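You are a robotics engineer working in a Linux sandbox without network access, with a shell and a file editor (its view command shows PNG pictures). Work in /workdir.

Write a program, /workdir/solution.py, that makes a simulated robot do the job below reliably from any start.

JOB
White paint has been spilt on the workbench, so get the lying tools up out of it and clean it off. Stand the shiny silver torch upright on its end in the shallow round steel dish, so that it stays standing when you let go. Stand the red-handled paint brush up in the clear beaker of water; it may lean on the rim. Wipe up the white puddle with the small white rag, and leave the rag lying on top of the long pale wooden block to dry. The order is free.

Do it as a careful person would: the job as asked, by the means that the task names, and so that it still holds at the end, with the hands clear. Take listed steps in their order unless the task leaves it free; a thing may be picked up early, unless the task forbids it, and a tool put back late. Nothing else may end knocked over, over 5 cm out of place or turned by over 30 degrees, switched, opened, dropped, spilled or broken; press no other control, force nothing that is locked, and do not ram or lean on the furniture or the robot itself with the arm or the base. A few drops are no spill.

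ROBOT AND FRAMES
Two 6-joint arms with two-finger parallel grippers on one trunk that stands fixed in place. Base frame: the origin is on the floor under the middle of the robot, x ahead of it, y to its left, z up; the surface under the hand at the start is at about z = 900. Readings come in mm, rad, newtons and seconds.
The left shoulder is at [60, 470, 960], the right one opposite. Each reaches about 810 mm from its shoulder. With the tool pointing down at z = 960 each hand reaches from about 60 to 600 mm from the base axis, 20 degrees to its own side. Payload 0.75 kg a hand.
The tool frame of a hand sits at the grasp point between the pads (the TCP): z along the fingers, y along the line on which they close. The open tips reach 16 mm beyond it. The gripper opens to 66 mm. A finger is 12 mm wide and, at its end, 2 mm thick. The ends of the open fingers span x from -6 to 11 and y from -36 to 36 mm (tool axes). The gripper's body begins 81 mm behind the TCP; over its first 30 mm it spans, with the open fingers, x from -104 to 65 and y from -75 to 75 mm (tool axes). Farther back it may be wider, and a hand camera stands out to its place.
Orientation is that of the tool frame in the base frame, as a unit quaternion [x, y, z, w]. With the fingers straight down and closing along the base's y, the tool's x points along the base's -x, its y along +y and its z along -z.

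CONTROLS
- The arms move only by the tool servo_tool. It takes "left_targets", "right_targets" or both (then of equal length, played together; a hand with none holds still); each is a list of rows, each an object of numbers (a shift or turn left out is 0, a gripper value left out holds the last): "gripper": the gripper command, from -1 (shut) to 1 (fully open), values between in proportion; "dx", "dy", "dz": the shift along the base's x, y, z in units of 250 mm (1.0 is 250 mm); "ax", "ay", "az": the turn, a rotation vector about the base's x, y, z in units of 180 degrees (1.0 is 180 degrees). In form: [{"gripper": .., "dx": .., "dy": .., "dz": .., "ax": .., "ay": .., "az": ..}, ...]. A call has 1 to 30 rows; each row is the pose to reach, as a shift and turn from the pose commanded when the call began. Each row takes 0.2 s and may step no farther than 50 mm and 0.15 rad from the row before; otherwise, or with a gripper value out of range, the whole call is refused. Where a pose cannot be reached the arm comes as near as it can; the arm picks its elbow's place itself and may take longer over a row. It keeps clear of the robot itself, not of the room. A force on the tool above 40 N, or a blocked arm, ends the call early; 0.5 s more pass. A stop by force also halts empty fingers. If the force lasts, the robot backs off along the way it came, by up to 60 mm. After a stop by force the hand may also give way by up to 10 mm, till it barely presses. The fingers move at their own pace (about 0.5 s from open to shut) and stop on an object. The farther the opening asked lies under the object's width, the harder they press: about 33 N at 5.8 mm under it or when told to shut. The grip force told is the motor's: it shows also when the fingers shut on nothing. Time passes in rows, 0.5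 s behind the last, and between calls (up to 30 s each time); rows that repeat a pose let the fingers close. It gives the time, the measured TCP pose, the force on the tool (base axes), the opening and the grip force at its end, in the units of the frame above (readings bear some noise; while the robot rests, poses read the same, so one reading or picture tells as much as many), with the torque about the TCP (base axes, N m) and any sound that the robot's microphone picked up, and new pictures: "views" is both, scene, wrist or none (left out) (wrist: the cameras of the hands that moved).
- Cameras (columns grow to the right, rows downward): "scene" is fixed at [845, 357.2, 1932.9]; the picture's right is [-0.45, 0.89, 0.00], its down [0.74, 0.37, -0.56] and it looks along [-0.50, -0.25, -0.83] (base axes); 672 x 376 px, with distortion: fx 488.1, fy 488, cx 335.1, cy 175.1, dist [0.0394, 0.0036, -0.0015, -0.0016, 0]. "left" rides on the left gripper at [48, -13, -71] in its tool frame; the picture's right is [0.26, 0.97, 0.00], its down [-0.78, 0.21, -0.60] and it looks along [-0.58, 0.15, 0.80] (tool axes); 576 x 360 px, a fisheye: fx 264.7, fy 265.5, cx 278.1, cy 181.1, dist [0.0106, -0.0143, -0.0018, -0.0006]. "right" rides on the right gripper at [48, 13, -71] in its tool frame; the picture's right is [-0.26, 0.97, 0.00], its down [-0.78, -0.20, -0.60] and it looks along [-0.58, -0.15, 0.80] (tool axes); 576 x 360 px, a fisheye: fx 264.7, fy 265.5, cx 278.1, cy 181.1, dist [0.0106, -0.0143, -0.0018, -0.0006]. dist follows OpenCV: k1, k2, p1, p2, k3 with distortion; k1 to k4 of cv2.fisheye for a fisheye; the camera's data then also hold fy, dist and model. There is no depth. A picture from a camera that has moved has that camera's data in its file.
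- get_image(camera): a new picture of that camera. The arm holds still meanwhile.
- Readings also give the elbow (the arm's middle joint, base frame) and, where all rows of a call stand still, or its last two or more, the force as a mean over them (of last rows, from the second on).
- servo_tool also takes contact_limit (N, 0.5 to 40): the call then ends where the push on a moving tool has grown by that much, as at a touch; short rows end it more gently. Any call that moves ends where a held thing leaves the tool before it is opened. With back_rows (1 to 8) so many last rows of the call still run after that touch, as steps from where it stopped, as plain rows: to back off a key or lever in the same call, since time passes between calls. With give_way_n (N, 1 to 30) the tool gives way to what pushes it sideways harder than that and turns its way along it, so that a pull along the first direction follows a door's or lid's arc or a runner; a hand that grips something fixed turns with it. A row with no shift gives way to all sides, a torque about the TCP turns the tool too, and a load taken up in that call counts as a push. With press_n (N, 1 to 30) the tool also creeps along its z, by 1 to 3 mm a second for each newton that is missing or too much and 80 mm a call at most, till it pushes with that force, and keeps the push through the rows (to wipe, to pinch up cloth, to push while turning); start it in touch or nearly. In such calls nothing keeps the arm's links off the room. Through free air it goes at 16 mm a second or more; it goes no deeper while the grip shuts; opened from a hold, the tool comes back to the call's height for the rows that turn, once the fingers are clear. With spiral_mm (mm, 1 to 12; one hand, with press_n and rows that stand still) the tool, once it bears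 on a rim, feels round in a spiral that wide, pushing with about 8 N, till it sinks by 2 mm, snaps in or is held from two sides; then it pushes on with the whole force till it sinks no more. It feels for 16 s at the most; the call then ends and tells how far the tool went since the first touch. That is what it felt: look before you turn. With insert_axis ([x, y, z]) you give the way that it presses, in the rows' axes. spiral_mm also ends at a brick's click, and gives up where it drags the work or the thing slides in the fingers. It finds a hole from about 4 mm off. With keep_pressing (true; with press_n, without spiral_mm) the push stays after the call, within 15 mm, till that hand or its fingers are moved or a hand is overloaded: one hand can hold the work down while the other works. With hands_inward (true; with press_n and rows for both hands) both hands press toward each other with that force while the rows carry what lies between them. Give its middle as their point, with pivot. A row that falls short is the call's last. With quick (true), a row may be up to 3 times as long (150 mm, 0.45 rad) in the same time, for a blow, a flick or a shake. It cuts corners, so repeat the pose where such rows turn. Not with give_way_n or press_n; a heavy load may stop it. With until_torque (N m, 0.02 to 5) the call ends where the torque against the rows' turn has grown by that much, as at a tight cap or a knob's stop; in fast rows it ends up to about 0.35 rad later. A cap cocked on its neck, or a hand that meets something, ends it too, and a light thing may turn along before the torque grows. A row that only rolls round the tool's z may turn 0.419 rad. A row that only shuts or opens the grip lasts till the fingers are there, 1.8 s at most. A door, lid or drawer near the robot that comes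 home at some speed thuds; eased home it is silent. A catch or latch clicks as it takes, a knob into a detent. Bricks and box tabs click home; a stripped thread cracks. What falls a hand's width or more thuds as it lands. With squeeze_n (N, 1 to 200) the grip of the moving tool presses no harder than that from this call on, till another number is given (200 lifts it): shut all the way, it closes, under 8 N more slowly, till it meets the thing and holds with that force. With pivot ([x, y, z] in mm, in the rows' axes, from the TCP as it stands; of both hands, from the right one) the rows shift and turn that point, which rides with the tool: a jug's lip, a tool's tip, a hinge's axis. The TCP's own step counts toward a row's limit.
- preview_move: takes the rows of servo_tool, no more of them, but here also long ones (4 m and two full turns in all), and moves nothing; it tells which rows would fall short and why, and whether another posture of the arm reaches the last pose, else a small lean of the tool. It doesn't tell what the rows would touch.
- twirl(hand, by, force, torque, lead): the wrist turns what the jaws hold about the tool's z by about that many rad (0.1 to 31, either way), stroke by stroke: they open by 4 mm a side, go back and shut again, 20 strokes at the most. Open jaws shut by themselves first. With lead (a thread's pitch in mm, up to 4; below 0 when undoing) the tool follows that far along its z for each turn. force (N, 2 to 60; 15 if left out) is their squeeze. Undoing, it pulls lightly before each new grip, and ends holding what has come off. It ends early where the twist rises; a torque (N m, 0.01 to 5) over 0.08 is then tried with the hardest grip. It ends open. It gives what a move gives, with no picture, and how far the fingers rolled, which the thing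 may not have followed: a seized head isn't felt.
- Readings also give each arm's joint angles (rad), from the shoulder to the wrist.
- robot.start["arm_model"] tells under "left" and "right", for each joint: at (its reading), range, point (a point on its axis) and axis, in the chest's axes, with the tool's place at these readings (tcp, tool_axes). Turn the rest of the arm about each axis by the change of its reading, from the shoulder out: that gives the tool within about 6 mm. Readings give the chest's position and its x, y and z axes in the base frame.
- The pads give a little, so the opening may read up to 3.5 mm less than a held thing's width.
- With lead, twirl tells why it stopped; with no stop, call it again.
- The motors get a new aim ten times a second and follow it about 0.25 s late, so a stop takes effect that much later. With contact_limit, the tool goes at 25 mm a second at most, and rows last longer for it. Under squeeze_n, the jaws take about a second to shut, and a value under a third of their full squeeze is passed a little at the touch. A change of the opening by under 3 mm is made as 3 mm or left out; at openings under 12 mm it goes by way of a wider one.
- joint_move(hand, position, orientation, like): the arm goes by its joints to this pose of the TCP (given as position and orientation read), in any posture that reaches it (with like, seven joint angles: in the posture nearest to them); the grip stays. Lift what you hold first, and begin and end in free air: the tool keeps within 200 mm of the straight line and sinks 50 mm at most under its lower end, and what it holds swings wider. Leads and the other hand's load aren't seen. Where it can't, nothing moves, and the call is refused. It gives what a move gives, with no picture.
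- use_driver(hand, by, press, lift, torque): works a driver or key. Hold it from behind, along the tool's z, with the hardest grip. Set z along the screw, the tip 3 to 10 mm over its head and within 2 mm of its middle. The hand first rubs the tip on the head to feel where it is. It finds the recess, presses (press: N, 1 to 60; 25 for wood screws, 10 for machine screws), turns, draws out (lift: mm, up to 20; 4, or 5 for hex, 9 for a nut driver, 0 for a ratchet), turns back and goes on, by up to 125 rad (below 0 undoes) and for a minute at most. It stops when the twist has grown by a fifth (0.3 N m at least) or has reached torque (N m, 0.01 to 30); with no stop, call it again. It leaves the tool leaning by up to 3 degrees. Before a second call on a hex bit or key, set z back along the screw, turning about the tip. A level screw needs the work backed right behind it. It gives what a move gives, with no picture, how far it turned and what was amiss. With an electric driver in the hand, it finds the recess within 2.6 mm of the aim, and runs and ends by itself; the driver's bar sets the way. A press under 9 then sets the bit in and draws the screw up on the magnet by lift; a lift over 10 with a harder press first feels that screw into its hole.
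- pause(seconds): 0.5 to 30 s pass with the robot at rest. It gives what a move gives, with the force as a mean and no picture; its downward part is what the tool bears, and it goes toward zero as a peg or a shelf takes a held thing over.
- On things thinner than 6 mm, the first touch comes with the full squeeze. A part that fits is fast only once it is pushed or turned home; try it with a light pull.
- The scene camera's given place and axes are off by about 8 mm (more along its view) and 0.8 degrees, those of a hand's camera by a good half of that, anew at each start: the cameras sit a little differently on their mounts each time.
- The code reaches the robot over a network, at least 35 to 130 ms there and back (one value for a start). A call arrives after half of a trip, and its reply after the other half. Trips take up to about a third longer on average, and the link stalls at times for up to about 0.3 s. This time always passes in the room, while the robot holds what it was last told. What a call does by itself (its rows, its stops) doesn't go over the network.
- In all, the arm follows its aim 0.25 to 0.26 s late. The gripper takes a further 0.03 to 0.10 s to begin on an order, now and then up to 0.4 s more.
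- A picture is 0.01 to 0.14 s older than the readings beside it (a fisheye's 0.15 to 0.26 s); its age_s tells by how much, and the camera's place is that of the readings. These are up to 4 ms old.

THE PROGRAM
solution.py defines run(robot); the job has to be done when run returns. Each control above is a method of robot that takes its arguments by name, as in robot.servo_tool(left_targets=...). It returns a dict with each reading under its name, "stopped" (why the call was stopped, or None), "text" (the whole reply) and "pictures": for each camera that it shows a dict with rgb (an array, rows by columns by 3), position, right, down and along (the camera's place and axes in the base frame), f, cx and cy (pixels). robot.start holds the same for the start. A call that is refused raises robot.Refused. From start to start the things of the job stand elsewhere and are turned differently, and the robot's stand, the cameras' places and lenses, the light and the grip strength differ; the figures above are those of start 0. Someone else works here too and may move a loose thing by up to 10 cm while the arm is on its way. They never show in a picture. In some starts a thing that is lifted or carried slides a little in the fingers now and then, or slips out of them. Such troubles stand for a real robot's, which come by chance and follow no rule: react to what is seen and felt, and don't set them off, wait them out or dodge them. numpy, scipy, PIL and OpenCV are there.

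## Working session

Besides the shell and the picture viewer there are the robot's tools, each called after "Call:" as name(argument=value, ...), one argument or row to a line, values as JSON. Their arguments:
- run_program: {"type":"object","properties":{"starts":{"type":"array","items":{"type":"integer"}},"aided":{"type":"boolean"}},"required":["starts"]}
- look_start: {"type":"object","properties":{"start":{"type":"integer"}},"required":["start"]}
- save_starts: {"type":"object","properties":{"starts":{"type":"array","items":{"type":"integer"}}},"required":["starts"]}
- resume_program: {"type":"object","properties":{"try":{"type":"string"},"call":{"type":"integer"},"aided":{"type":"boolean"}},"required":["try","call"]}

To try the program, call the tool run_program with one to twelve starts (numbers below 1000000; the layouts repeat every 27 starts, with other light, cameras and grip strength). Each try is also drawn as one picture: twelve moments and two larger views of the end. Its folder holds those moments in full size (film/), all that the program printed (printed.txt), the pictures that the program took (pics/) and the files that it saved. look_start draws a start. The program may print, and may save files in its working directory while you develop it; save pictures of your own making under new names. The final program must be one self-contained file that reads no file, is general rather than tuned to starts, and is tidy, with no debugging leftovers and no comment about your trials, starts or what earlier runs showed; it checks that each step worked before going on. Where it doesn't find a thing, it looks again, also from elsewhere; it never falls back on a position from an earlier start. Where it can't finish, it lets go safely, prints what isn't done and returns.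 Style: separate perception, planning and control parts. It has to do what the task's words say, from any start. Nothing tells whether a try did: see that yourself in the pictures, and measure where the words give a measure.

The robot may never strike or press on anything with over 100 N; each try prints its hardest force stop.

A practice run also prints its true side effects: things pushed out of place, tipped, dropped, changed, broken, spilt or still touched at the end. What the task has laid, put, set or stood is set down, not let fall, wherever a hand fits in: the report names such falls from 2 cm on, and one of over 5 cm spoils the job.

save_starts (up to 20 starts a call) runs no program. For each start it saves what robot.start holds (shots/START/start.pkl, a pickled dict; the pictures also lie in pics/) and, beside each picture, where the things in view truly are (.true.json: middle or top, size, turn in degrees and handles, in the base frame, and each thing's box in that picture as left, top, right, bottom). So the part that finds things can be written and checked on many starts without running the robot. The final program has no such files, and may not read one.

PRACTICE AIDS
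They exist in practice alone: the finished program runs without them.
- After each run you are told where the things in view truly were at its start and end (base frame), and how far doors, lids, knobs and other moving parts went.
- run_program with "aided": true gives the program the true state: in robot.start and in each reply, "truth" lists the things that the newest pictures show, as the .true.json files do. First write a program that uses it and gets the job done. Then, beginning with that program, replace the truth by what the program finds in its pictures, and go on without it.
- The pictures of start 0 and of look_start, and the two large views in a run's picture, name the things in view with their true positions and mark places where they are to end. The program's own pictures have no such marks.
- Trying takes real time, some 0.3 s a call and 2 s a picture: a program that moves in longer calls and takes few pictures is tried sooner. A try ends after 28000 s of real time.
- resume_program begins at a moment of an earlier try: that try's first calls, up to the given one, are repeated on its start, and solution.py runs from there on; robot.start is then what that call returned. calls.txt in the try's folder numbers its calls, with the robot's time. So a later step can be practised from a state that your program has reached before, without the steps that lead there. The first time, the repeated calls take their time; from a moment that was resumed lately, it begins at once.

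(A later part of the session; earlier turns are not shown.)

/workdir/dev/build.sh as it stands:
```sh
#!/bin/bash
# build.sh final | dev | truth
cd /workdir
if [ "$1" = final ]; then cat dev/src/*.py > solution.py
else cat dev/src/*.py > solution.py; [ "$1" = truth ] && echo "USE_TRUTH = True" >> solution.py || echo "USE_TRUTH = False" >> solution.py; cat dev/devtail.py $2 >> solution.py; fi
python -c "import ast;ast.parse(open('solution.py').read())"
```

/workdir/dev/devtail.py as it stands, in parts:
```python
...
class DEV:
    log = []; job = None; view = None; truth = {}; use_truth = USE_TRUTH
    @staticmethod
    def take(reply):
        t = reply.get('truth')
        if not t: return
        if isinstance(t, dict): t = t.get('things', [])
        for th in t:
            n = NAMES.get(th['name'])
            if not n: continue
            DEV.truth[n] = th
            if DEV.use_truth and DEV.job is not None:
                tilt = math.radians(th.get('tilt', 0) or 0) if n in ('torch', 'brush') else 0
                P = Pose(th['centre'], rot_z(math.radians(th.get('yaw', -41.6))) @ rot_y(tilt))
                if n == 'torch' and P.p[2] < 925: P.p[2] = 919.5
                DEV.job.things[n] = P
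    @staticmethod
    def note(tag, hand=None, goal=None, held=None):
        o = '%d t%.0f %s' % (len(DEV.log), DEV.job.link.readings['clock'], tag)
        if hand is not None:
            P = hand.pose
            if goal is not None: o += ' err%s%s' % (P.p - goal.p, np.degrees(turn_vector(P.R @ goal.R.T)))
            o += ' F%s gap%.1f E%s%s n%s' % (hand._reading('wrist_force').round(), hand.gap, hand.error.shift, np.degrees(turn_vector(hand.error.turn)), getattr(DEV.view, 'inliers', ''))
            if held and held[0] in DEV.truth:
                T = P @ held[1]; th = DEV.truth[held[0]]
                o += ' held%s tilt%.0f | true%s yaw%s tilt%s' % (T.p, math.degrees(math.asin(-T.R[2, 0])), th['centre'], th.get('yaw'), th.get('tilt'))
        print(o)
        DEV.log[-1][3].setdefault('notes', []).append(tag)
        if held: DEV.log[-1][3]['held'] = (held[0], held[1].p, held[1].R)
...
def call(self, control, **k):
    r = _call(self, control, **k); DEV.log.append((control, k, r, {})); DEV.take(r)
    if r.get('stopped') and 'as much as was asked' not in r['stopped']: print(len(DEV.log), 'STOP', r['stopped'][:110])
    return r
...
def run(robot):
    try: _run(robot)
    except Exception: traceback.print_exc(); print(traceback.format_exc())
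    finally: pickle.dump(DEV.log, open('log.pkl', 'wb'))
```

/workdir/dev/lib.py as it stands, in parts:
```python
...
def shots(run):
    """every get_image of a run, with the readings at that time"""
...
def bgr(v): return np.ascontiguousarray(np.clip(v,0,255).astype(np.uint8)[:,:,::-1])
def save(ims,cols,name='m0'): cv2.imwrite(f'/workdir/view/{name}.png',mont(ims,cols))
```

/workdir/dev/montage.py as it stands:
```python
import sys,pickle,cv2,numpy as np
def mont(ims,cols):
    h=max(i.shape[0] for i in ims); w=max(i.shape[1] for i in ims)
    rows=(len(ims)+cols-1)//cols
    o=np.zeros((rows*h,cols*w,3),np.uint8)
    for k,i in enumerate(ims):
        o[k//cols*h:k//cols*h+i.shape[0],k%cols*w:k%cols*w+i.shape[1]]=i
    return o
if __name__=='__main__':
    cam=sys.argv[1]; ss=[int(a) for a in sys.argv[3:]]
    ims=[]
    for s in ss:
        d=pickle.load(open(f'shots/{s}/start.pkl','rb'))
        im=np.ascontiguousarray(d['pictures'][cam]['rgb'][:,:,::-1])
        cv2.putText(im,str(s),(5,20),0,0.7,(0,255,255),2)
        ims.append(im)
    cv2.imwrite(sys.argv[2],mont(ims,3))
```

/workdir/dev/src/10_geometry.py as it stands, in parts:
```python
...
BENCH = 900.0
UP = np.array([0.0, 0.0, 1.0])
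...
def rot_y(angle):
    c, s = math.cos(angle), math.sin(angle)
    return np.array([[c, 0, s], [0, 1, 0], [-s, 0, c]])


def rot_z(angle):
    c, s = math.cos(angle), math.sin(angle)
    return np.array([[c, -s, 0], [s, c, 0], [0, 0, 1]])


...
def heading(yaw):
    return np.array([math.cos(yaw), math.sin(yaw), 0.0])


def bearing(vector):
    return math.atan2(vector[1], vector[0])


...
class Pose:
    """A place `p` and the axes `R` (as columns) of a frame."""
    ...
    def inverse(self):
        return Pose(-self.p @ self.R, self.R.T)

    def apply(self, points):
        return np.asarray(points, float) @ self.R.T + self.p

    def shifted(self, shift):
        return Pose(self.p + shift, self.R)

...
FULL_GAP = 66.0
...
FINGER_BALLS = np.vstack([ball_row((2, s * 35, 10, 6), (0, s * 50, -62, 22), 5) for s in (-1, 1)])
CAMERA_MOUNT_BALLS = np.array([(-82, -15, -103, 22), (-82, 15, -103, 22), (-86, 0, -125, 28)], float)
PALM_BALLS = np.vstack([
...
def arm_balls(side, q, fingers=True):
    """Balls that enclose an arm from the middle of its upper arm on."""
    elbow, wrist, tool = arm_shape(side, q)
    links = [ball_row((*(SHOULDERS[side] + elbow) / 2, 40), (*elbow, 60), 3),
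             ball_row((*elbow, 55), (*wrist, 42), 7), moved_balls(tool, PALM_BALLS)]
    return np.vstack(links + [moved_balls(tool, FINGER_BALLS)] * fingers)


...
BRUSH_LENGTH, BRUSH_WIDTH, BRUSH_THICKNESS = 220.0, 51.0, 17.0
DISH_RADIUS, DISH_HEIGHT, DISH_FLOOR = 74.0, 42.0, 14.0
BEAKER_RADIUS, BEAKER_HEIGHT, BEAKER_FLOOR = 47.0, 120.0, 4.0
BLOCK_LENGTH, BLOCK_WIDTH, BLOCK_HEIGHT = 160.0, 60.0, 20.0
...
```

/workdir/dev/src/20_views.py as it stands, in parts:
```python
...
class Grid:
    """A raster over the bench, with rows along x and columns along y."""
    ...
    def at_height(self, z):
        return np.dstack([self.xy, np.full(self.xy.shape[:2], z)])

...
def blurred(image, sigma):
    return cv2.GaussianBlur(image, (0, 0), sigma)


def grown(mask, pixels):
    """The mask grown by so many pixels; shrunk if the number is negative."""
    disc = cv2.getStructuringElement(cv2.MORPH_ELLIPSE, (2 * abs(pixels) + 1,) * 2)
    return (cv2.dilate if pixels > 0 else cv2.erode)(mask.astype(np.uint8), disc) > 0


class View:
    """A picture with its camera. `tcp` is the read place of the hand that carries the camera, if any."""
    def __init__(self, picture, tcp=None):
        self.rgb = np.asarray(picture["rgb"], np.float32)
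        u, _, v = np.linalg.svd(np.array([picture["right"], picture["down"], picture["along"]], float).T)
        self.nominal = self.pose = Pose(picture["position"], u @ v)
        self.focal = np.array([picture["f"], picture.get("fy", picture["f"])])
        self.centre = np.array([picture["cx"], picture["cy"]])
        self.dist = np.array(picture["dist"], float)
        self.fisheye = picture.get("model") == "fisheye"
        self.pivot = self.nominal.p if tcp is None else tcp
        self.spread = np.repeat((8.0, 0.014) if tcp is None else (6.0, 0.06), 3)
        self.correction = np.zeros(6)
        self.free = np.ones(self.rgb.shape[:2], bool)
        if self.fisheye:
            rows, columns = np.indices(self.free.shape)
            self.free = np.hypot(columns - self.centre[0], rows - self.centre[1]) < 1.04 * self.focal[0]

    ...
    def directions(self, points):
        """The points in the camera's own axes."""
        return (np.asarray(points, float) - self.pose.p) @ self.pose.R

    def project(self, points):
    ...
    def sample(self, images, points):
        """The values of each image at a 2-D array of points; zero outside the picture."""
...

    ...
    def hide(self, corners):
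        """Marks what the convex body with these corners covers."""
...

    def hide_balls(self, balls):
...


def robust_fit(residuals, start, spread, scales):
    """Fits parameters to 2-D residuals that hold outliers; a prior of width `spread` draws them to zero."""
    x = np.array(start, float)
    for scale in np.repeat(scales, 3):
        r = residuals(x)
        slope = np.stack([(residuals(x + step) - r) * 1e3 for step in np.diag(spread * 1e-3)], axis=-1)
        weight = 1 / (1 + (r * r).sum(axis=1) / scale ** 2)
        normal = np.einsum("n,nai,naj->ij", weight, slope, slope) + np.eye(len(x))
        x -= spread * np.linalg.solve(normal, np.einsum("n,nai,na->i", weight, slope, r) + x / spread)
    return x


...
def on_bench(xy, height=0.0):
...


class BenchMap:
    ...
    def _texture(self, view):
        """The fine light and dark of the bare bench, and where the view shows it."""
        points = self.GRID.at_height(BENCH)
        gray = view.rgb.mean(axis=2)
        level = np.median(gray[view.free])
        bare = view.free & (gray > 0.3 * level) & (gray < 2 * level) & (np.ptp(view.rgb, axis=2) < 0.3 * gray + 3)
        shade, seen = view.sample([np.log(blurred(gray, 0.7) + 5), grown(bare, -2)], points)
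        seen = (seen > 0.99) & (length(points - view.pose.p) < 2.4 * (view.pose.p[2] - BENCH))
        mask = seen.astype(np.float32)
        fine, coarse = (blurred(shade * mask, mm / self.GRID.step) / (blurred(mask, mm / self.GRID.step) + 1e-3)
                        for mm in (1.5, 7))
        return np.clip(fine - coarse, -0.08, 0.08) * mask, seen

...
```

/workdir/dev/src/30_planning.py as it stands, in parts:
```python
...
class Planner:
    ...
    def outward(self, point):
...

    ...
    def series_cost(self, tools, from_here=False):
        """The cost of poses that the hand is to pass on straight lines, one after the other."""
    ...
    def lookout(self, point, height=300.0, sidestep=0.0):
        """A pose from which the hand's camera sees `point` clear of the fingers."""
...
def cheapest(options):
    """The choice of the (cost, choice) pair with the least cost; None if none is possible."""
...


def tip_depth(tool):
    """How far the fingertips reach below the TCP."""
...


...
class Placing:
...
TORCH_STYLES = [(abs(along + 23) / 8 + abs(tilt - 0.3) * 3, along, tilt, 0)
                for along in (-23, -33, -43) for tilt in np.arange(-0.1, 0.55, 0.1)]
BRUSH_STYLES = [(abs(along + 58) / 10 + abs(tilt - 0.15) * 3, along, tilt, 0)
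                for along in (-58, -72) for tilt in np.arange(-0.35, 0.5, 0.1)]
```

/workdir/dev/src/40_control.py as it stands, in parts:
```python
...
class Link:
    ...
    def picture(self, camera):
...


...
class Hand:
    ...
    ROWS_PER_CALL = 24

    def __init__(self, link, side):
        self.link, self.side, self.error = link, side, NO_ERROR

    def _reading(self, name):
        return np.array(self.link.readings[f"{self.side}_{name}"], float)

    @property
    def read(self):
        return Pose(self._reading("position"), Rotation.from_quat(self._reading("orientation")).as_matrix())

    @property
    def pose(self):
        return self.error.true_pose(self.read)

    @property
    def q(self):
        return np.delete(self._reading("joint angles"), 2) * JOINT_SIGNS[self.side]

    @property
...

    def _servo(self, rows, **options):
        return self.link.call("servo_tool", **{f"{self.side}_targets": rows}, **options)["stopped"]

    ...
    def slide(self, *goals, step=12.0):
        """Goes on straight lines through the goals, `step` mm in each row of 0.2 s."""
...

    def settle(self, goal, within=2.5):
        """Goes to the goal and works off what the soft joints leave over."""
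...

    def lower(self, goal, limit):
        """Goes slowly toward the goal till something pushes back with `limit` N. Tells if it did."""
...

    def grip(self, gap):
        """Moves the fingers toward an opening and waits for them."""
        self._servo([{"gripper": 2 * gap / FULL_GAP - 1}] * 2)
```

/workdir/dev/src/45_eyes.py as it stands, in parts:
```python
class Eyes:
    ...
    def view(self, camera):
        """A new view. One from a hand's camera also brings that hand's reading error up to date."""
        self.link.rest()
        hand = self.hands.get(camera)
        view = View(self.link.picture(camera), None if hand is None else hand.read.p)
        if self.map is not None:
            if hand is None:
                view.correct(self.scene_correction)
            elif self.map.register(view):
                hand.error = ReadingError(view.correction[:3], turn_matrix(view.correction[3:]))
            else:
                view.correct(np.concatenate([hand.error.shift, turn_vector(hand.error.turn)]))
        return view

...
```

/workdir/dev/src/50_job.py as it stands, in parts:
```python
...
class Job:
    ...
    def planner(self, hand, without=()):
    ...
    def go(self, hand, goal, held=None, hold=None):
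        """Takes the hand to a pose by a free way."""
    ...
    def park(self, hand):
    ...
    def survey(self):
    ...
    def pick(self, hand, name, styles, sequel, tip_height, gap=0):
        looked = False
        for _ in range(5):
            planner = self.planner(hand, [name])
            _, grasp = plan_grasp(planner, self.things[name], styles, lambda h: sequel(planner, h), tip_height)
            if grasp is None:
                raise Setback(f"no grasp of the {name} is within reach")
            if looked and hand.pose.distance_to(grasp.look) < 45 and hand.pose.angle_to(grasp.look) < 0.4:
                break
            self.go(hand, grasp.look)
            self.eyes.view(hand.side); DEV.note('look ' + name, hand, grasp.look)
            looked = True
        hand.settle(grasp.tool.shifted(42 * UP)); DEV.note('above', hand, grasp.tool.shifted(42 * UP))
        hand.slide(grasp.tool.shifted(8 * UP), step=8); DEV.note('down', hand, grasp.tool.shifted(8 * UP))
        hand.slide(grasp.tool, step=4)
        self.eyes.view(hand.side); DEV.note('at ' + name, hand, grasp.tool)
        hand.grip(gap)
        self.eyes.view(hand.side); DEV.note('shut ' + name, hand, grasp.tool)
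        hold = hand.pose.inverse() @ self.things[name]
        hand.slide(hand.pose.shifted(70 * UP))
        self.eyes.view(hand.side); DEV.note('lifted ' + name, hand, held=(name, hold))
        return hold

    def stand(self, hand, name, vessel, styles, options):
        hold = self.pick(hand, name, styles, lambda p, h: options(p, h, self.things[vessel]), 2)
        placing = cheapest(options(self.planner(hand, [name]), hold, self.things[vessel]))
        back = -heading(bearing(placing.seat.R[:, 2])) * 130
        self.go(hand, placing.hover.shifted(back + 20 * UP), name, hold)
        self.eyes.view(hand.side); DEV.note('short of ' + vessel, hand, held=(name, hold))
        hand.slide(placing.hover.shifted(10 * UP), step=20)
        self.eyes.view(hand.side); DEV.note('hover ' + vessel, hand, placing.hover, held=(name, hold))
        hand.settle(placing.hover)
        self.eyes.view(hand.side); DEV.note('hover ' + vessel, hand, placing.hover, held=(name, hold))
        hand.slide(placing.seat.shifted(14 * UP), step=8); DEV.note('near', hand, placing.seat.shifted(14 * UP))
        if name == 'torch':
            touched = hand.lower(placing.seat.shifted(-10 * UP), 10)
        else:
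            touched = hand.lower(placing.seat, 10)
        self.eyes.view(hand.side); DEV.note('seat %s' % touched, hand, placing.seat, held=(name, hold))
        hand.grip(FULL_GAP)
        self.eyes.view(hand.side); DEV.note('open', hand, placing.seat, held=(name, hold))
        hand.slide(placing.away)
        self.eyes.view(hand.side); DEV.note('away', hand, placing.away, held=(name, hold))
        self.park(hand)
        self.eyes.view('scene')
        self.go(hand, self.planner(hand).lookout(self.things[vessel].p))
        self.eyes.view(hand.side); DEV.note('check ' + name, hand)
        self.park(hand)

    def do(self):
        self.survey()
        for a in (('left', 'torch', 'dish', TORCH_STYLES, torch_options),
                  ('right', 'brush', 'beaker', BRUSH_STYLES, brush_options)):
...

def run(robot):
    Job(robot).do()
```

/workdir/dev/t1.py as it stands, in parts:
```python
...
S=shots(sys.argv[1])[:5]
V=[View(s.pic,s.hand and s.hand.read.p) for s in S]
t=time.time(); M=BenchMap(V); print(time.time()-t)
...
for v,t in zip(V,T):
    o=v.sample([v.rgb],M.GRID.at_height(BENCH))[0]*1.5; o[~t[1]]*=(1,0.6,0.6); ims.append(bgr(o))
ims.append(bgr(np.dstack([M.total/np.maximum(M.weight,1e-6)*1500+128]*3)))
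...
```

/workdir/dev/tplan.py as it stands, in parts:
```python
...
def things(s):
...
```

View /workdir/view/m0.png

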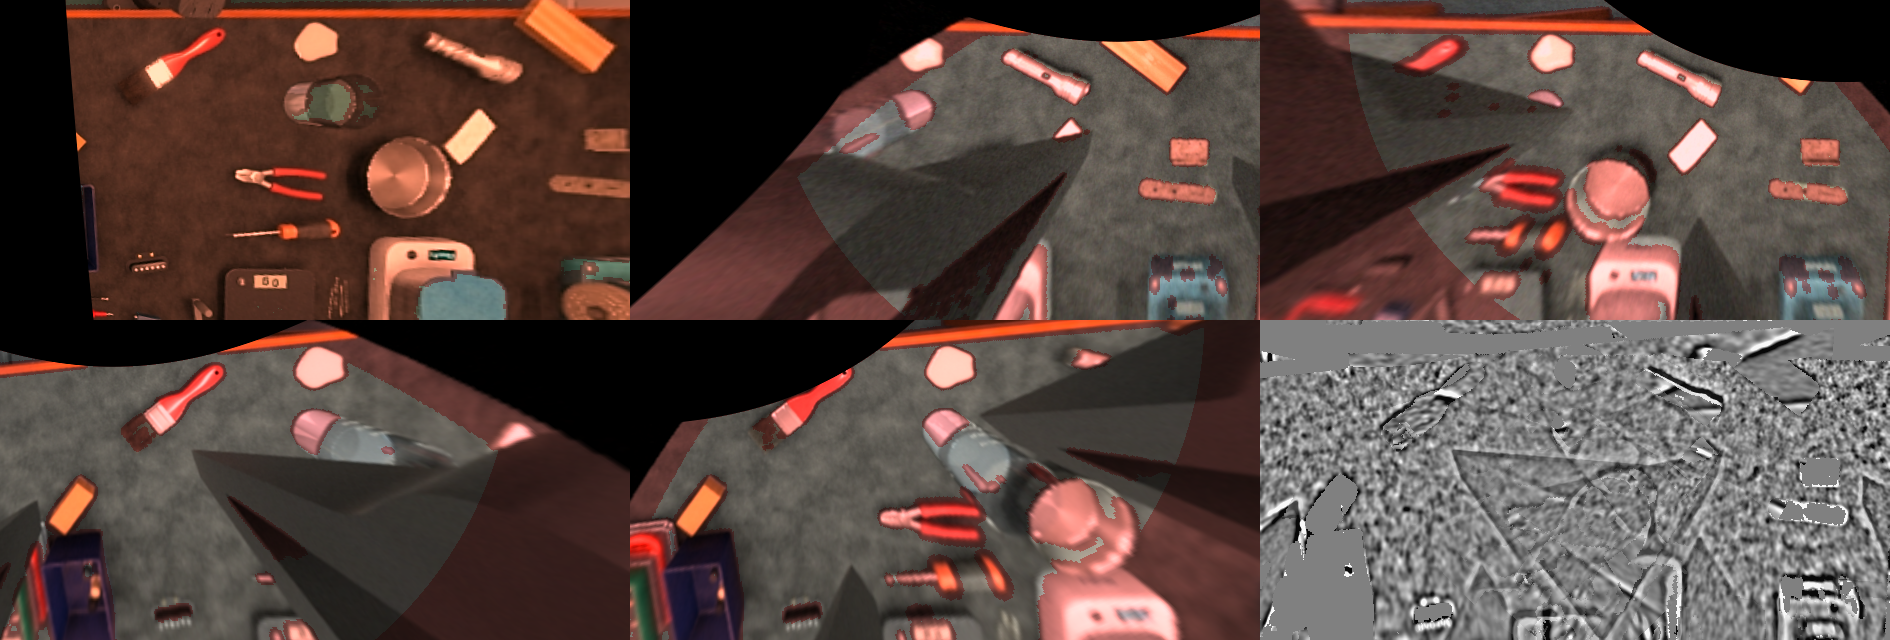

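```bash
cd /workdir && cat > dev/t2.py <<'E'
exec(open('/workdir/dev/lib.py').read())
# triangulate finger landmarks from two gaps (left camera, start 3)
S=shots('runs/015_start3'); 
A=[s for s in S if s.notes.startswith('away') and s.cam=='left'][0]; B=[s for s in S if s.notes.startswith('lifted torch')][0]
C=[s for s in S if s.cam=='right'][0]; D=[s for s in S if s.notes.startswith('short of beaker')][0]
def hulls(gap):
    out=[]
    for sg in (-1,1):
        def sec(z,x0,x1,y0,y1): return [(x,sg*(gap/2+y),z) for x in(x0,x1) for y in(y0,y1)]
        out.append(np.array(sec(16,-6,11,0,3)+sec(-50,-24,17,0,14)+sec(-81,-30,17,0,20),float))
        out.append(np.array(sec(-42,-10,22,2,26)+sec(-81,-40,22,2,40),float))
    return out
ims=[]
for s in (S[1],B,C,D):
    v=View(s.pic,s.hand.read.p); im=bgr(255*(v.rgb/255)**0.6)
    for h in hulls(s.hand.gap):
        P=s.hand.read.apply(h); P=P[v.directions(P)[:,2]>3]
        cv2.polylines(im,[cv2.convexHull(v.project(P).round().astype(np.int32))],True,(0,255,0),1)
    ims.append(im)
save(ims,2)
E
python dev/t2.py
```

```text
(no output)
```

View /workdir/view/m0.png

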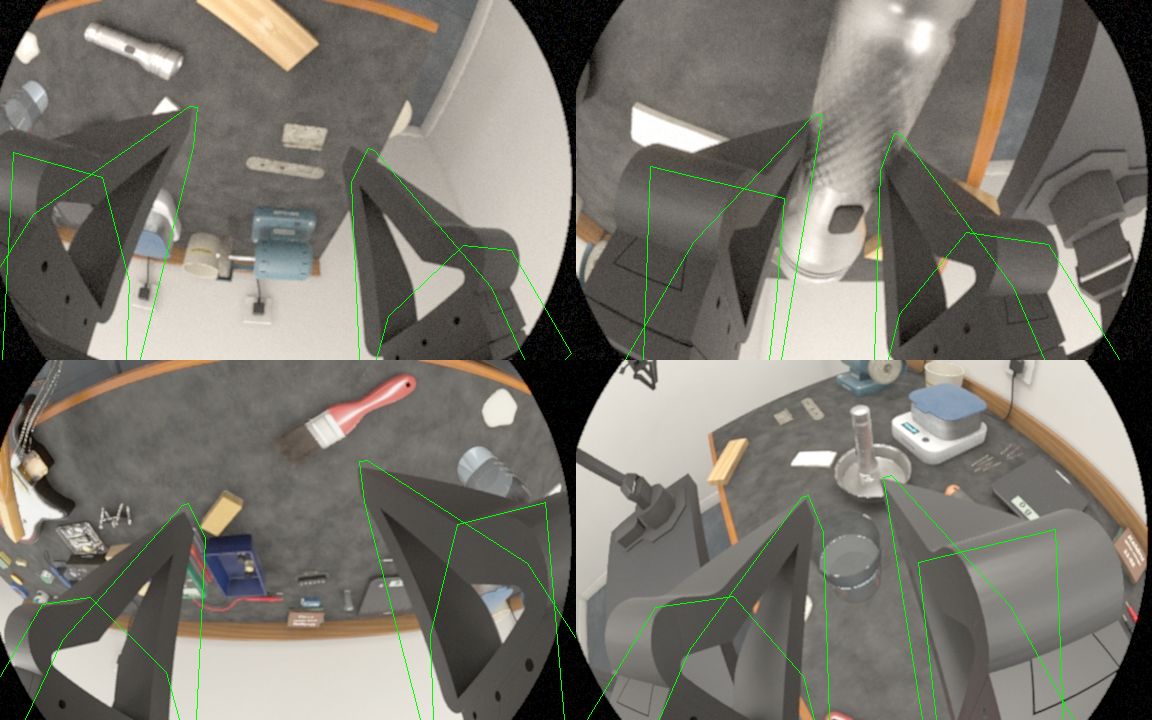

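```bash
cd /workdir
python - <<'E'
p='/workdir/dev/src/20_views.py'; s=open(p).read()
s=s.replace('''        self.correction = np.zeros(6)
        self.free''','''        self.correction = np.zeros(6)
        self.colour = self.rgb
        self.free''')
s=s.replace('1.04 * self.focal[0]','1.07 * self.focal[0]')
s=s.replace('''

def robust_fit(''','''
    def hide_fingers(self, read, gap):
        for side, sections in itertools.product((-1, 1), FINGER_SECTIONS):
            self.hide(read.apply([(x, side * (gap / 2 + y), z) for z, xs, ys in sections for x in xs for y in ys]))

    def balance(self):
        """Scales the colours so that the bare bench is (1, 1, 1)."""
        colour, free = self.sample([blurred(self.rgb, 1.0), self.free], Grid((360, -560), (680, 560), 4).at_height(BENCH))
        colour = colour[free > 0.99] if (free > 0.99).sum() > 100 else self.rgb[self.free]
        gray = colour.mean(axis=1)
        self.colour = self.rgb / np.median(colour[gray <= 1.8 * np.percentile(gray, 25)], axis=0).clip(5)


def robust_fit(''',1)
s=s.replace('''        gray = view.rgb.mean(axis=2)
        level = np.median(gray[view.free])
        bare = view.free & (gray > 0.3 * level) & (gray < 2 * level) & (np.ptp(view.rgb, axis=2) < 0.3 * gray + 3)
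        shade, seen = view.sample([np.log(blurred(gray, 0.7) + 5), grown(bare, -2)], points)''','''        colour = blurred(view.colour, 0.7)
        gray = colour.mean(axis=2)
        bare = view.free & (gray > 0.35) & (gray < 1.8) & (np.ptp(colour, axis=2) < 0.3 * gray + 0.05)
        shade, seen = view.sample([np.log(gray + 0.08), grown(bare, -2)], points)''')
open(p,'w').write(s)
p='/workdir/dev/src/10_geometry.py'; s=open(p).read()
s=s.replace('''CAMERA_MOUNT_BALLS =''','''# Two convex pieces that enclose a finger, as sections (z, span in x, span in y outward from its pad).
FINGER_SECTIONS = (((19, (-8, 14), (-4, 7)), (-48, (-24, 29), (-1, 27)), (-75, (-30, 29), (2, 30))),
                   ((-36, (-10, 28), (2, 38)), (-75, (-40, 30), (2, 52))))
CAMERA_MOUNT_BALLS =''',1)
s=s.replace("74.0, 42.0, 14.0","74.0, 42.0, 12.5")
open(p,'w').write(s)
p='/workdir/dev/src/45_eyes.py'; s=open(p).read()
s=s.replace('''        view = View(self.link.picture(camera), None if hand is None else hand.read.p)
''','''        view = prepared_view(self.link.picture(camera), hand, self.hands.values())
''')
s='''

def prepared_view(picture, carrier, hands):
    """The view of a picture, with the robot's own parts hidden and the colours balanced."""
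    view = View(picture, None if carrier is None else carrier.read.p)
    for hand in hands:
        if hand is carrier:
            view.hide_fingers(hand.read, hand.gap)
        else:
            view.hide_balls(arm_balls(hand.side, hand.q) + (0, 0, 0, 8))
    view.balance()
    return view
'''+s
open(p,'w').write(s)
p='/workdir/dev/lib.py'; s=open(p).read()
s+='''def mkview(s): return prepared_view(s.pic,s.hand,s.hands.values())
'''
open(p,'w').write(s)
E
sed -i 's/V=\[View(s.pic,s.hand and s.hand.read.p) for s in S\]/V=[mkview(s) for s in S]/; s/v.sample(\[v.rgb\],M.GRID.at_height(BENCH))\[0\]\*1.5/v.sample([v.colour],M.GRID.at_height(BENCH))[0]*80/' dev/t1.py; python dev/t1.py runs/015_start3
```

```text
1.5124485492706299
scene [  2.7   0.9 -12.1] [ 0.1  0.2 -0.9] None
left [-2.9  3.2  7.2] [ 2.7 -0.7  2.6] [ 325.1  422.7 1202.4]
left [-0.4  2.   5.1] [ 1.9 -1.7  2.5] [ 306.   268.  1202.1]
right [-0.8 -4.2 -3.2] [-4.4  0.1 -2.9] [ 324.9 -408.  1201.3]
right [ 2.5 -1.5 -3.9] [-3.9 -1.7 -2.7] [ 294.4 -256.  1202.7]
0 1 135 84 | 0 2 140 96 | 0 3 138 119 | 0 4 159 133 | 1 2 144 111 | 1 3 163 130 | 1 4 63 58 | 2 3 169 145 | 2 4 74 57 | 3 4 163 149 | 
```

View /workdir/view/m0.png

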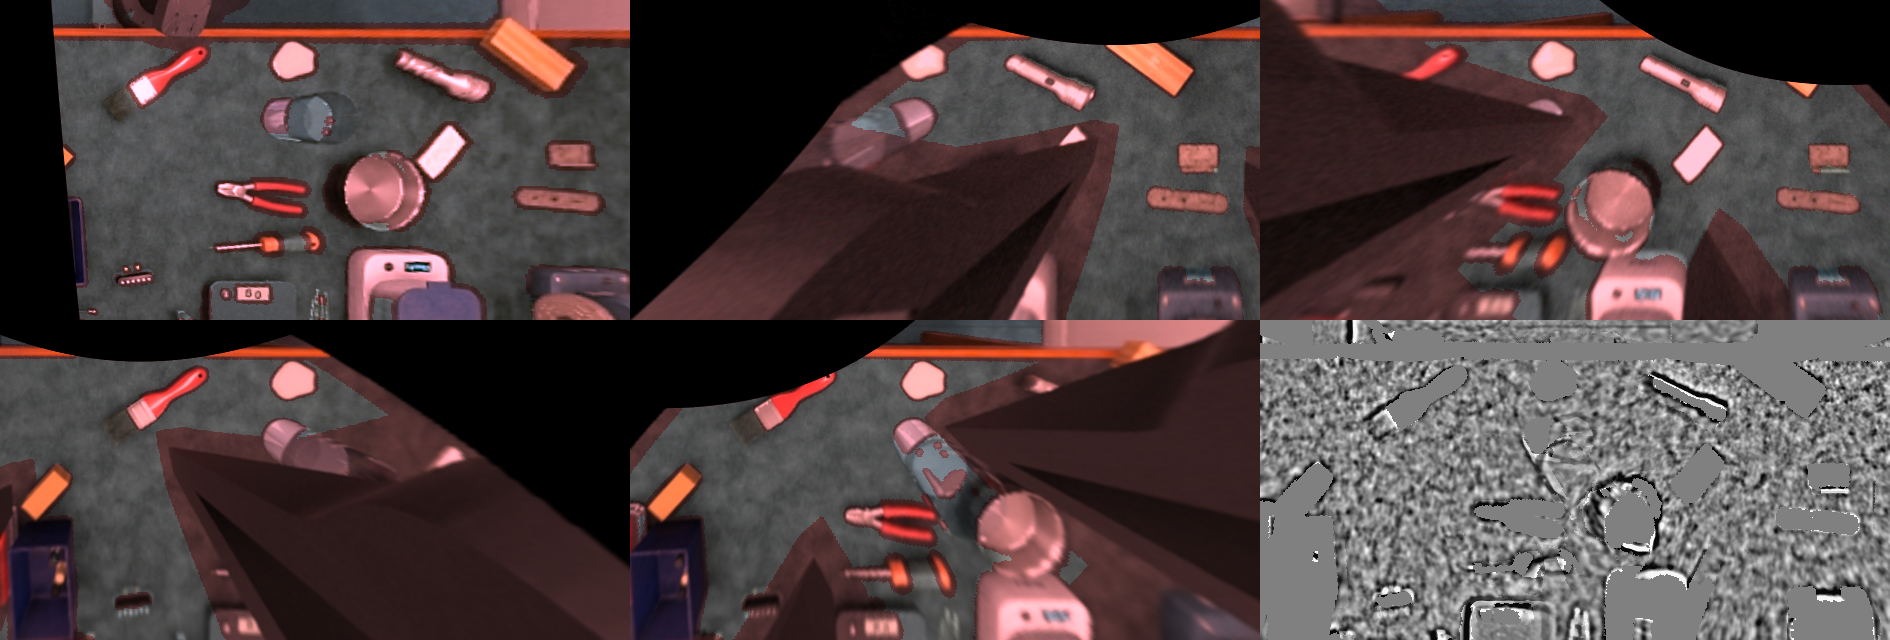

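```bash
cd /workdir && python - <<'E'
p='/workdir/dev/src/30_planning.py'; s=open(p).read()
s+='''RAG_STYLES = [(abs(tilt - 0.4), 0, sign * tilt, roll)
              for tilt in np.arange(0.1, 0.95, 0.1) for sign, roll in ((1, 0), (-1, math.pi))]


def flat_pose(hold, point, yaw):
    """The tool pose in which a held rag lies flat, with the fingertips on `point`."""
    axes = rot_z(yaw) @ hold.R.T
    tool = Pose(point, axes)
    return tool.shifted(tip_depth(tool) * UP - tool.R[:, 2] * (16, 16, 0))


def wiping_options(planner, hold, puddle):
    """Headings in which a held rag can be drawn to and fro across the puddle."""
    options = []
    for offset, flip in itertools.product(np.radians(np.arange(-60, 61, 15)), (0, math.pi)):
        yaw = planner.outward(puddle) + offset + flip
        corners = [flat_pose(hold, puddle + heading(yaw) * along + heading(yaw + math.pi / 2) * across, yaw)
                   for along in (-22, 22) for across in (-55, 55)]
        options.append((planner.series_cost(corners) + abs(offset), yaw))
    return options


def laying_options(planner, hold, block):
    """Ways to lay a held rag along the middle of the block."""
    options = []
    for flip, skew, pitch in itertools.product((0, math.pi), (0, -0.15, 0.15), (0, -0.2, 0.2, -0.4, 0.4)):
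        seat = flat_pose(Pose(hold.p, rot_y(pitch) @ hold.R), on_bench(block.p, BLOCK_HEIGHT), block.yaw + flip + skew)
        placing = Placing(seat.shifted(70 * UP), seat, seat.shifted(60 * UP))
        cost = planner.series_cost([placing.hover, seat], from_here=True)
        options.append((cost + 8 * abs(skew) + 4 * abs(pitch), placing))
    return options
'''
open(p,'w').write(s)

p='/workdir/dev/src/40_control.py'; s=open(p).read()
s=s.replace('''        self._servo([{"gripper": 2 * gap / FULL_GAP - 1}] * 2)
''','''        for _ in range(3):
            if not self._servo([{"gripper": 2 * gap / FULL_GAP - 1}] * 2):
                break
''')
s=s.replace('''    def _servo(self''','''    @property
    def squeeze(self):
        return float(self._reading("gripper_force"))

    def _servo(self''',1)
open(p,'w').write(s)

p='/workdir/dev/src/50_job.py'; s=open(p).read()
i=s.index("        hand.settle(grasp.tool.shifted(42"); j=s.index("def run(robot)")
s=s[:i]+'''        hand.settle(grasp.tool.shifted(42 * UP)); DEV.note('above', hand, grasp.tool.shifted(42 * UP))
        self.eyes.view(hand.side); DEV.note('above ' + name, hand, grasp.tool.shifted(42 * UP))
        hand.slide(grasp.tool.shifted(14 * UP), step=8); DEV.note('down', hand, grasp.tool.shifted(14 * UP))
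        touched = hand.lower(grasp.tool.shifted((0 if name == 'torch' else -10) * UP), 6)
        self.eyes.view(hand.side); DEV.note('at %s %s' % (name, touched), hand, grasp.tool)
        hand.grip(gap)
        self.eyes.view(hand.side); DEV.note('shut ' + name, hand, grasp.tool)
        hold = hand.pose.inverse() @ self.things[name] if name != 'rag' else grasp.hold
        hand.slide(hand.pose.shifted(70 * UP))
        self.eyes.view(hand.side); DEV.note('lifted ' + name, hand, held=(name, hold))
        self.eyes.view(self.other(hand).side)
        return hold

    def other(self, hand):
        return next(h for h in self.hands.values() if h is not hand)

    def watch(self, hand, point, height=300):
        self.go(hand, self.planner(hand).lookout(point, height))
        self.eyes.view(hand.side); DEV.note('watch', hand)

    def stand(self, hand, name, vessel, styles, options):
        other = self.other(hand)
        self.watch(other, self.things[vessel].p)
        hold = self.pick(hand, name, styles, lambda p, h: options(p, h, self.things[vessel]), 2)
        placing = cheapest(options(self.planner(hand, [name]), hold, self.things[vessel]))
        back = -heading(bearing(placing.seat.R[:, 2])) * 130
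        self.go(hand, placing.hover.shifted(back + 20 * UP), name, hold)
        self.eyes.view(hand.side); DEV.note('short of ' + vessel, hand, held=(name, hold))
        self.eyes.view(other.side); DEV.note('obs short ' + name)
        self.eyes.view('scene'); DEV.note('obs short ' + name)
        placing = cheapest(options(self.planner(hand, [name]), hold, self.things[vessel]))
        hand.slide(placing.hover.shifted(10 * UP), step=20)
        hand.settle(placing.hover)
        self.eyes.view(hand.side); DEV.note('hover ' + vessel, hand, placing.hover, held=(name, hold))
        self.eyes.view(other.side); DEV.note('obs hover ' + name)
        hand.slide(placing.seat.shifted(20 * UP), step=8); DEV.note('near', hand, placing.seat.shifted(20 * UP))
        if name == 'torch':
            touched = hand.lower(placing.seat.shifted(-12 * UP), 8)
        else:
            touched = hand.lower(placing.seat, 8)
        self.eyes.view(other.side); DEV.note('obs seat %s' % touched, hand, placing.seat, held=(name, hold))
        hand.grip(FULL_GAP)
        hand.slide(placing.away)
        self.eyes.view(hand.side); DEV.note('away', hand, placing.away, held=(name, hold))
        self.park(hand)
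        self.eyes.view('scene'); DEV.note('check ' + name)
        self.eyes.view(other.side); DEV.note('check ' + name)
        self.watch(hand, self.things[vessel].p); DEV.note('check ' + name)
        self.park(hand)
        self.park(other)

    def wipe(self, hand):
        other = self.other(hand)
        puddle = on_bench(self.rag0 + (-187, -289, 0))
        self.watch(other, puddle, 220)
        hold = self.pick(hand, 'rag', RAG_STYLES, lambda p, h: wiping_options(p, h, puddle), 0, 10.5)
        yaw = cheapest(wiping_options(self.planner(hand), hold, puddle))
        at = lambda a, c, z=0: flat_pose(hold, puddle + heading(yaw) * a + heading(yaw + math.pi / 2) * c + z * UP, yaw)
        self.go(hand, at(0, -55, 40), 'rag', hold)
        hand.settle(at(0, -55, 40))
        hand.slide(at(0, -55, 14), step=8)
        t = hand.lower(at(0, -55, -12), 6); DEV.note('touch %s' % t, hand, at(0, -55))
        z = hand.pose.p[2] - at(0, -55).p[2]
        for a, c in ((0, 55), (20, 55), (20, -55), (-20, -55), (-20, 55), (0, 55), (0, -55)):
            hand.slide(at(a, c, z - 0.7), step=4); DEV.note('stroke', hand, at(a, c, z))
        hand.slide(hand.pose.shifted(70 * UP))
        placing = cheapest(laying_options(self.planner(hand, ['block']), hold, self.things['block']))
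        self.go(hand, placing.hover, 'rag', hold)
        self.eyes.view(other.side); DEV.note('wiped')
        self.eyes.view('scene'); DEV.note('over block')
        self.eyes.view(hand.side); DEV.note('over block', hand, placing.hover)
        hand.settle(placing.seat.shifted(42 * UP))
        hand.slide(placing.seat.shifted(14 * UP), step=8)
        t = hand.lower(placing.seat.shifted(-3 * UP), 6); DEV.note('on block %s' % t, hand, placing.seat)
        hand.grip(FULL_GAP)
        hand.slide(placing.away)
        self.eyes.view(hand.side); DEV.note('away rag', hand)
        self.watch(hand, self.things['block'].p, 200); DEV.note('check rag')
        self.park(hand)
        self.park(other)
        self.eyes.view('scene'); DEV.note('check rag')

    def do(self):
        self.rag0 = self.things['rag'].p.copy()
        self.survey()
        left, right = self.hands['left'], self.hands['right']
        for hand, step in ((left, lambda: self.stand(left, 'torch', 'dish', TORCH_STYLES, torch_options)),
                           (left, lambda: self.wipe(left)),
                           (right, lambda: self.stand(right, 'brush', 'beaker', BRUSH_STYLES, brush_options))):
            try:
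                step()
            except Setback as setback:
                print('setback', setback)
                self.eyes.view(hand.side); self.eyes.view('scene'); DEV.note('setback', hand)
                hand.grip(FULL_GAP)
                self.park(hand)
                self.park(self.other(hand))


'''+s[j:]
open(p,'w').write(s)

p='/workdir/dev/devtail.py'; s=open(p).read()
s=s.replace("tilt = math.radians(th.get('tilt', 0) or 0) if","tilt = math.radians((th.get('tilt', 0) or 0) - 3 * (n == 'torch')) if")
s=s.replace("                P = Pose(th['centre'], rot_z(math.radians(th.get('yaw', -41.6))) @ rot_y(tilt))","""                yaw = math.radians(th.get('yaw', 0))
                if n == 'rag': c = np.array(th['own_corners']); yaw = bearing(c[1] + c[2] - c[0] - c[3])
                P = Pose(th['centre'], rot_z(yaw) @ rot_y(tilt))""")
s=s.replace("P.p[2] = 919.5","P.p[2] = 918.5")
s=s.replace("o += ' F%s gap%.1f E%s%s n%s' % (hand._reading('wrist_force').round(), hand.gap,","o += ' F%s g%.0f/%.0f E%s%s n%s' % (hand._reading('wrist_force').round().astype(int), hand.gap, hand.squeeze,")
s=s.replace("        print(o)\n","        DEV.lines.append(o)\n").replace("    log = [];","    lines = []; log = [];")
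s=s.replace("print(len(DEV.log), 'STOP', r['stopped'][:110])","DEV.lines.append('%d STOP %s' % (len(DEV.log), r['stopped'][:90]))")
s=s.replace("    finally: pickle.dump(DEV.log, open('log.pkl', 'wb'))","    finally:\n        pickle.dump(DEV.log, open('log.pkl', 'wb')); open('notes.txt', 'w').write('\\n'.join(DEV.lines) + '\\n')")
open(p,'w').write(s)
E
dev/build.sh truth
```

```text
(no output)
```

Call:
run_program(
  starts=[3],
  aided=true,
)

```text
start 3: the program ran to its end; ended at 273 s after 197 calls; force stops 0; side effects: none; picture: runs/016_start3/film.png
truly, at the start (base frame, mm): torch middle [392.0, 215.0, 922.0], turned 65.0 degrees; steel parts dish middle [619.0, 94.0, 921.0], turned -95.0 degrees; paint brush middle [406.0, -328.0, 908.0], turned -57.0 degrees; water beaker middle [481.0, -70.0, 960.0], turned -96.0 degrees; white rag middle [545.0, 241.0, 903.0], its own corners [[492.0, 257.0, 903.0], [564.0, 193.0, 903.0], [597.0, 223.0, 903.0], [525.0, 287.0, 903.0]], 100% lying open; maple offcut middle [351.0, 403.0, 910.0], turned 54.0 degrees; old bridge plate middle [550.0, 500.0, 906.0], turned -90.0 degrees; guitar neck middle [154.0, -771.0, 992.0], turned -21.0 degrees; inner neck holder bar middle [209.0, -807.0, 1020.0], turned to -0.0 degrees (shut 0.0, open 110.0); sanding block middle [578.0, -539.0, 910.0], turned -42.0 degrees; high E guitar string middle [274.0, -824.0, 944.0]; B guitar string middle [250.0, -821.0, 941.0]; G guitar string middle [232.0, -815.0, 933.0]; outer neck holder bar middle [45.0, -746.0, 980.0], turned to 0.6 degrees (shut 0.0, open 110.0); D guitar string middle [227.0, -820.0, 930.0]; dull control plate middle [640.0, 480.0, 901.0], turned -95.0 degrees
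truly, at the end (base frame, mm): torch middle [613.0, 91.0, 996.0], turned -55.0 degrees; steel parts dish middle [619.0, 94.0, 921.0], turned -95.0 degrees; paint brush middle [479.0, -49.0, 1002.0], turned -114.0 degrees; water beaker middle [468.0, -73.0, 960.0], turned -111.0 degrees; white rag middle [354.0, 400.0, 926.0], its own corners [[348.0, 354.0, 923.0], [394.0, 417.0, 923.0], [365.0, 447.0, 923.0], [314.0, 378.0, 923.0]], 76% lying open; maple offcut middle [351.0, 403.0, 910.0], turned 54.0 degrees; guitar neck middle [154.0, -771.0, 992.0], turned -21.0 degrees; inner neck holder bar middle [209.0, -807.0, 1020.0], turned to -0.0 degrees (shut 0.0, open 110.0); old bridge plate middle [550.0, 500.0, 906.0], turned -90.0 degrees; sanding block middle [578.0, -539.0, 910.0], turned -42.0 degrees; outer neck holder bar middle [45.0, -746.0, 980.0], turned to 0.6 degrees (shut 0.0, open 110.0); high E guitar string middle [274.0, -824.0, 944.0]; B guitar string middle [250.0, -821.0, 941.0]; G guitar string middle [232.0, -815.0, 933.0]; D guitar string middle [227.0, -820.0, 930.0]; fifth tuning peg middle [-49.0, -651.0, 966.0], turned to 0.0 degrees (shut 0.0, open 360.0)
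truly, parts that move: inner neck holder bar turns from 0 (shut) to 110 (open) degrees: -0 at the start, -0 to -0 on the way, -0 at the end; outer neck holder bar turns from 0 (shut) to 110 (open) degrees: 0.6 at the start, 0.6 to 0.6 on the way, 0.6 at the end; cleaner start key slides from 0 (shut) to 2 (open) mm: -0 at the start, -0 to -0 on the way, -0 at the end; cleaner lid turns from 0 (shut) to 105 (open) degrees: -0 at the start, -0 to -0 on the way, -0 at the end; buffing wheel turns from 0 (shut) to 360 (open) degrees: 0 at the start, 0 to 0 on the way, 0 at the end; buffer power key slides from 0 (shut) to 2 (open) mm: -0 at the start, -0 to -0 on the way, -0 at the end; kitchen scale tare button slides from 0 (shut) to 2 (open) mm: -0 at the start, -0 to -0 on the way, -0 at the end; fifth tuning peg turns from 0 (shut) to 360 (open) degrees: 0 at the start, 0 to 0 on the way, 0 at the end
```

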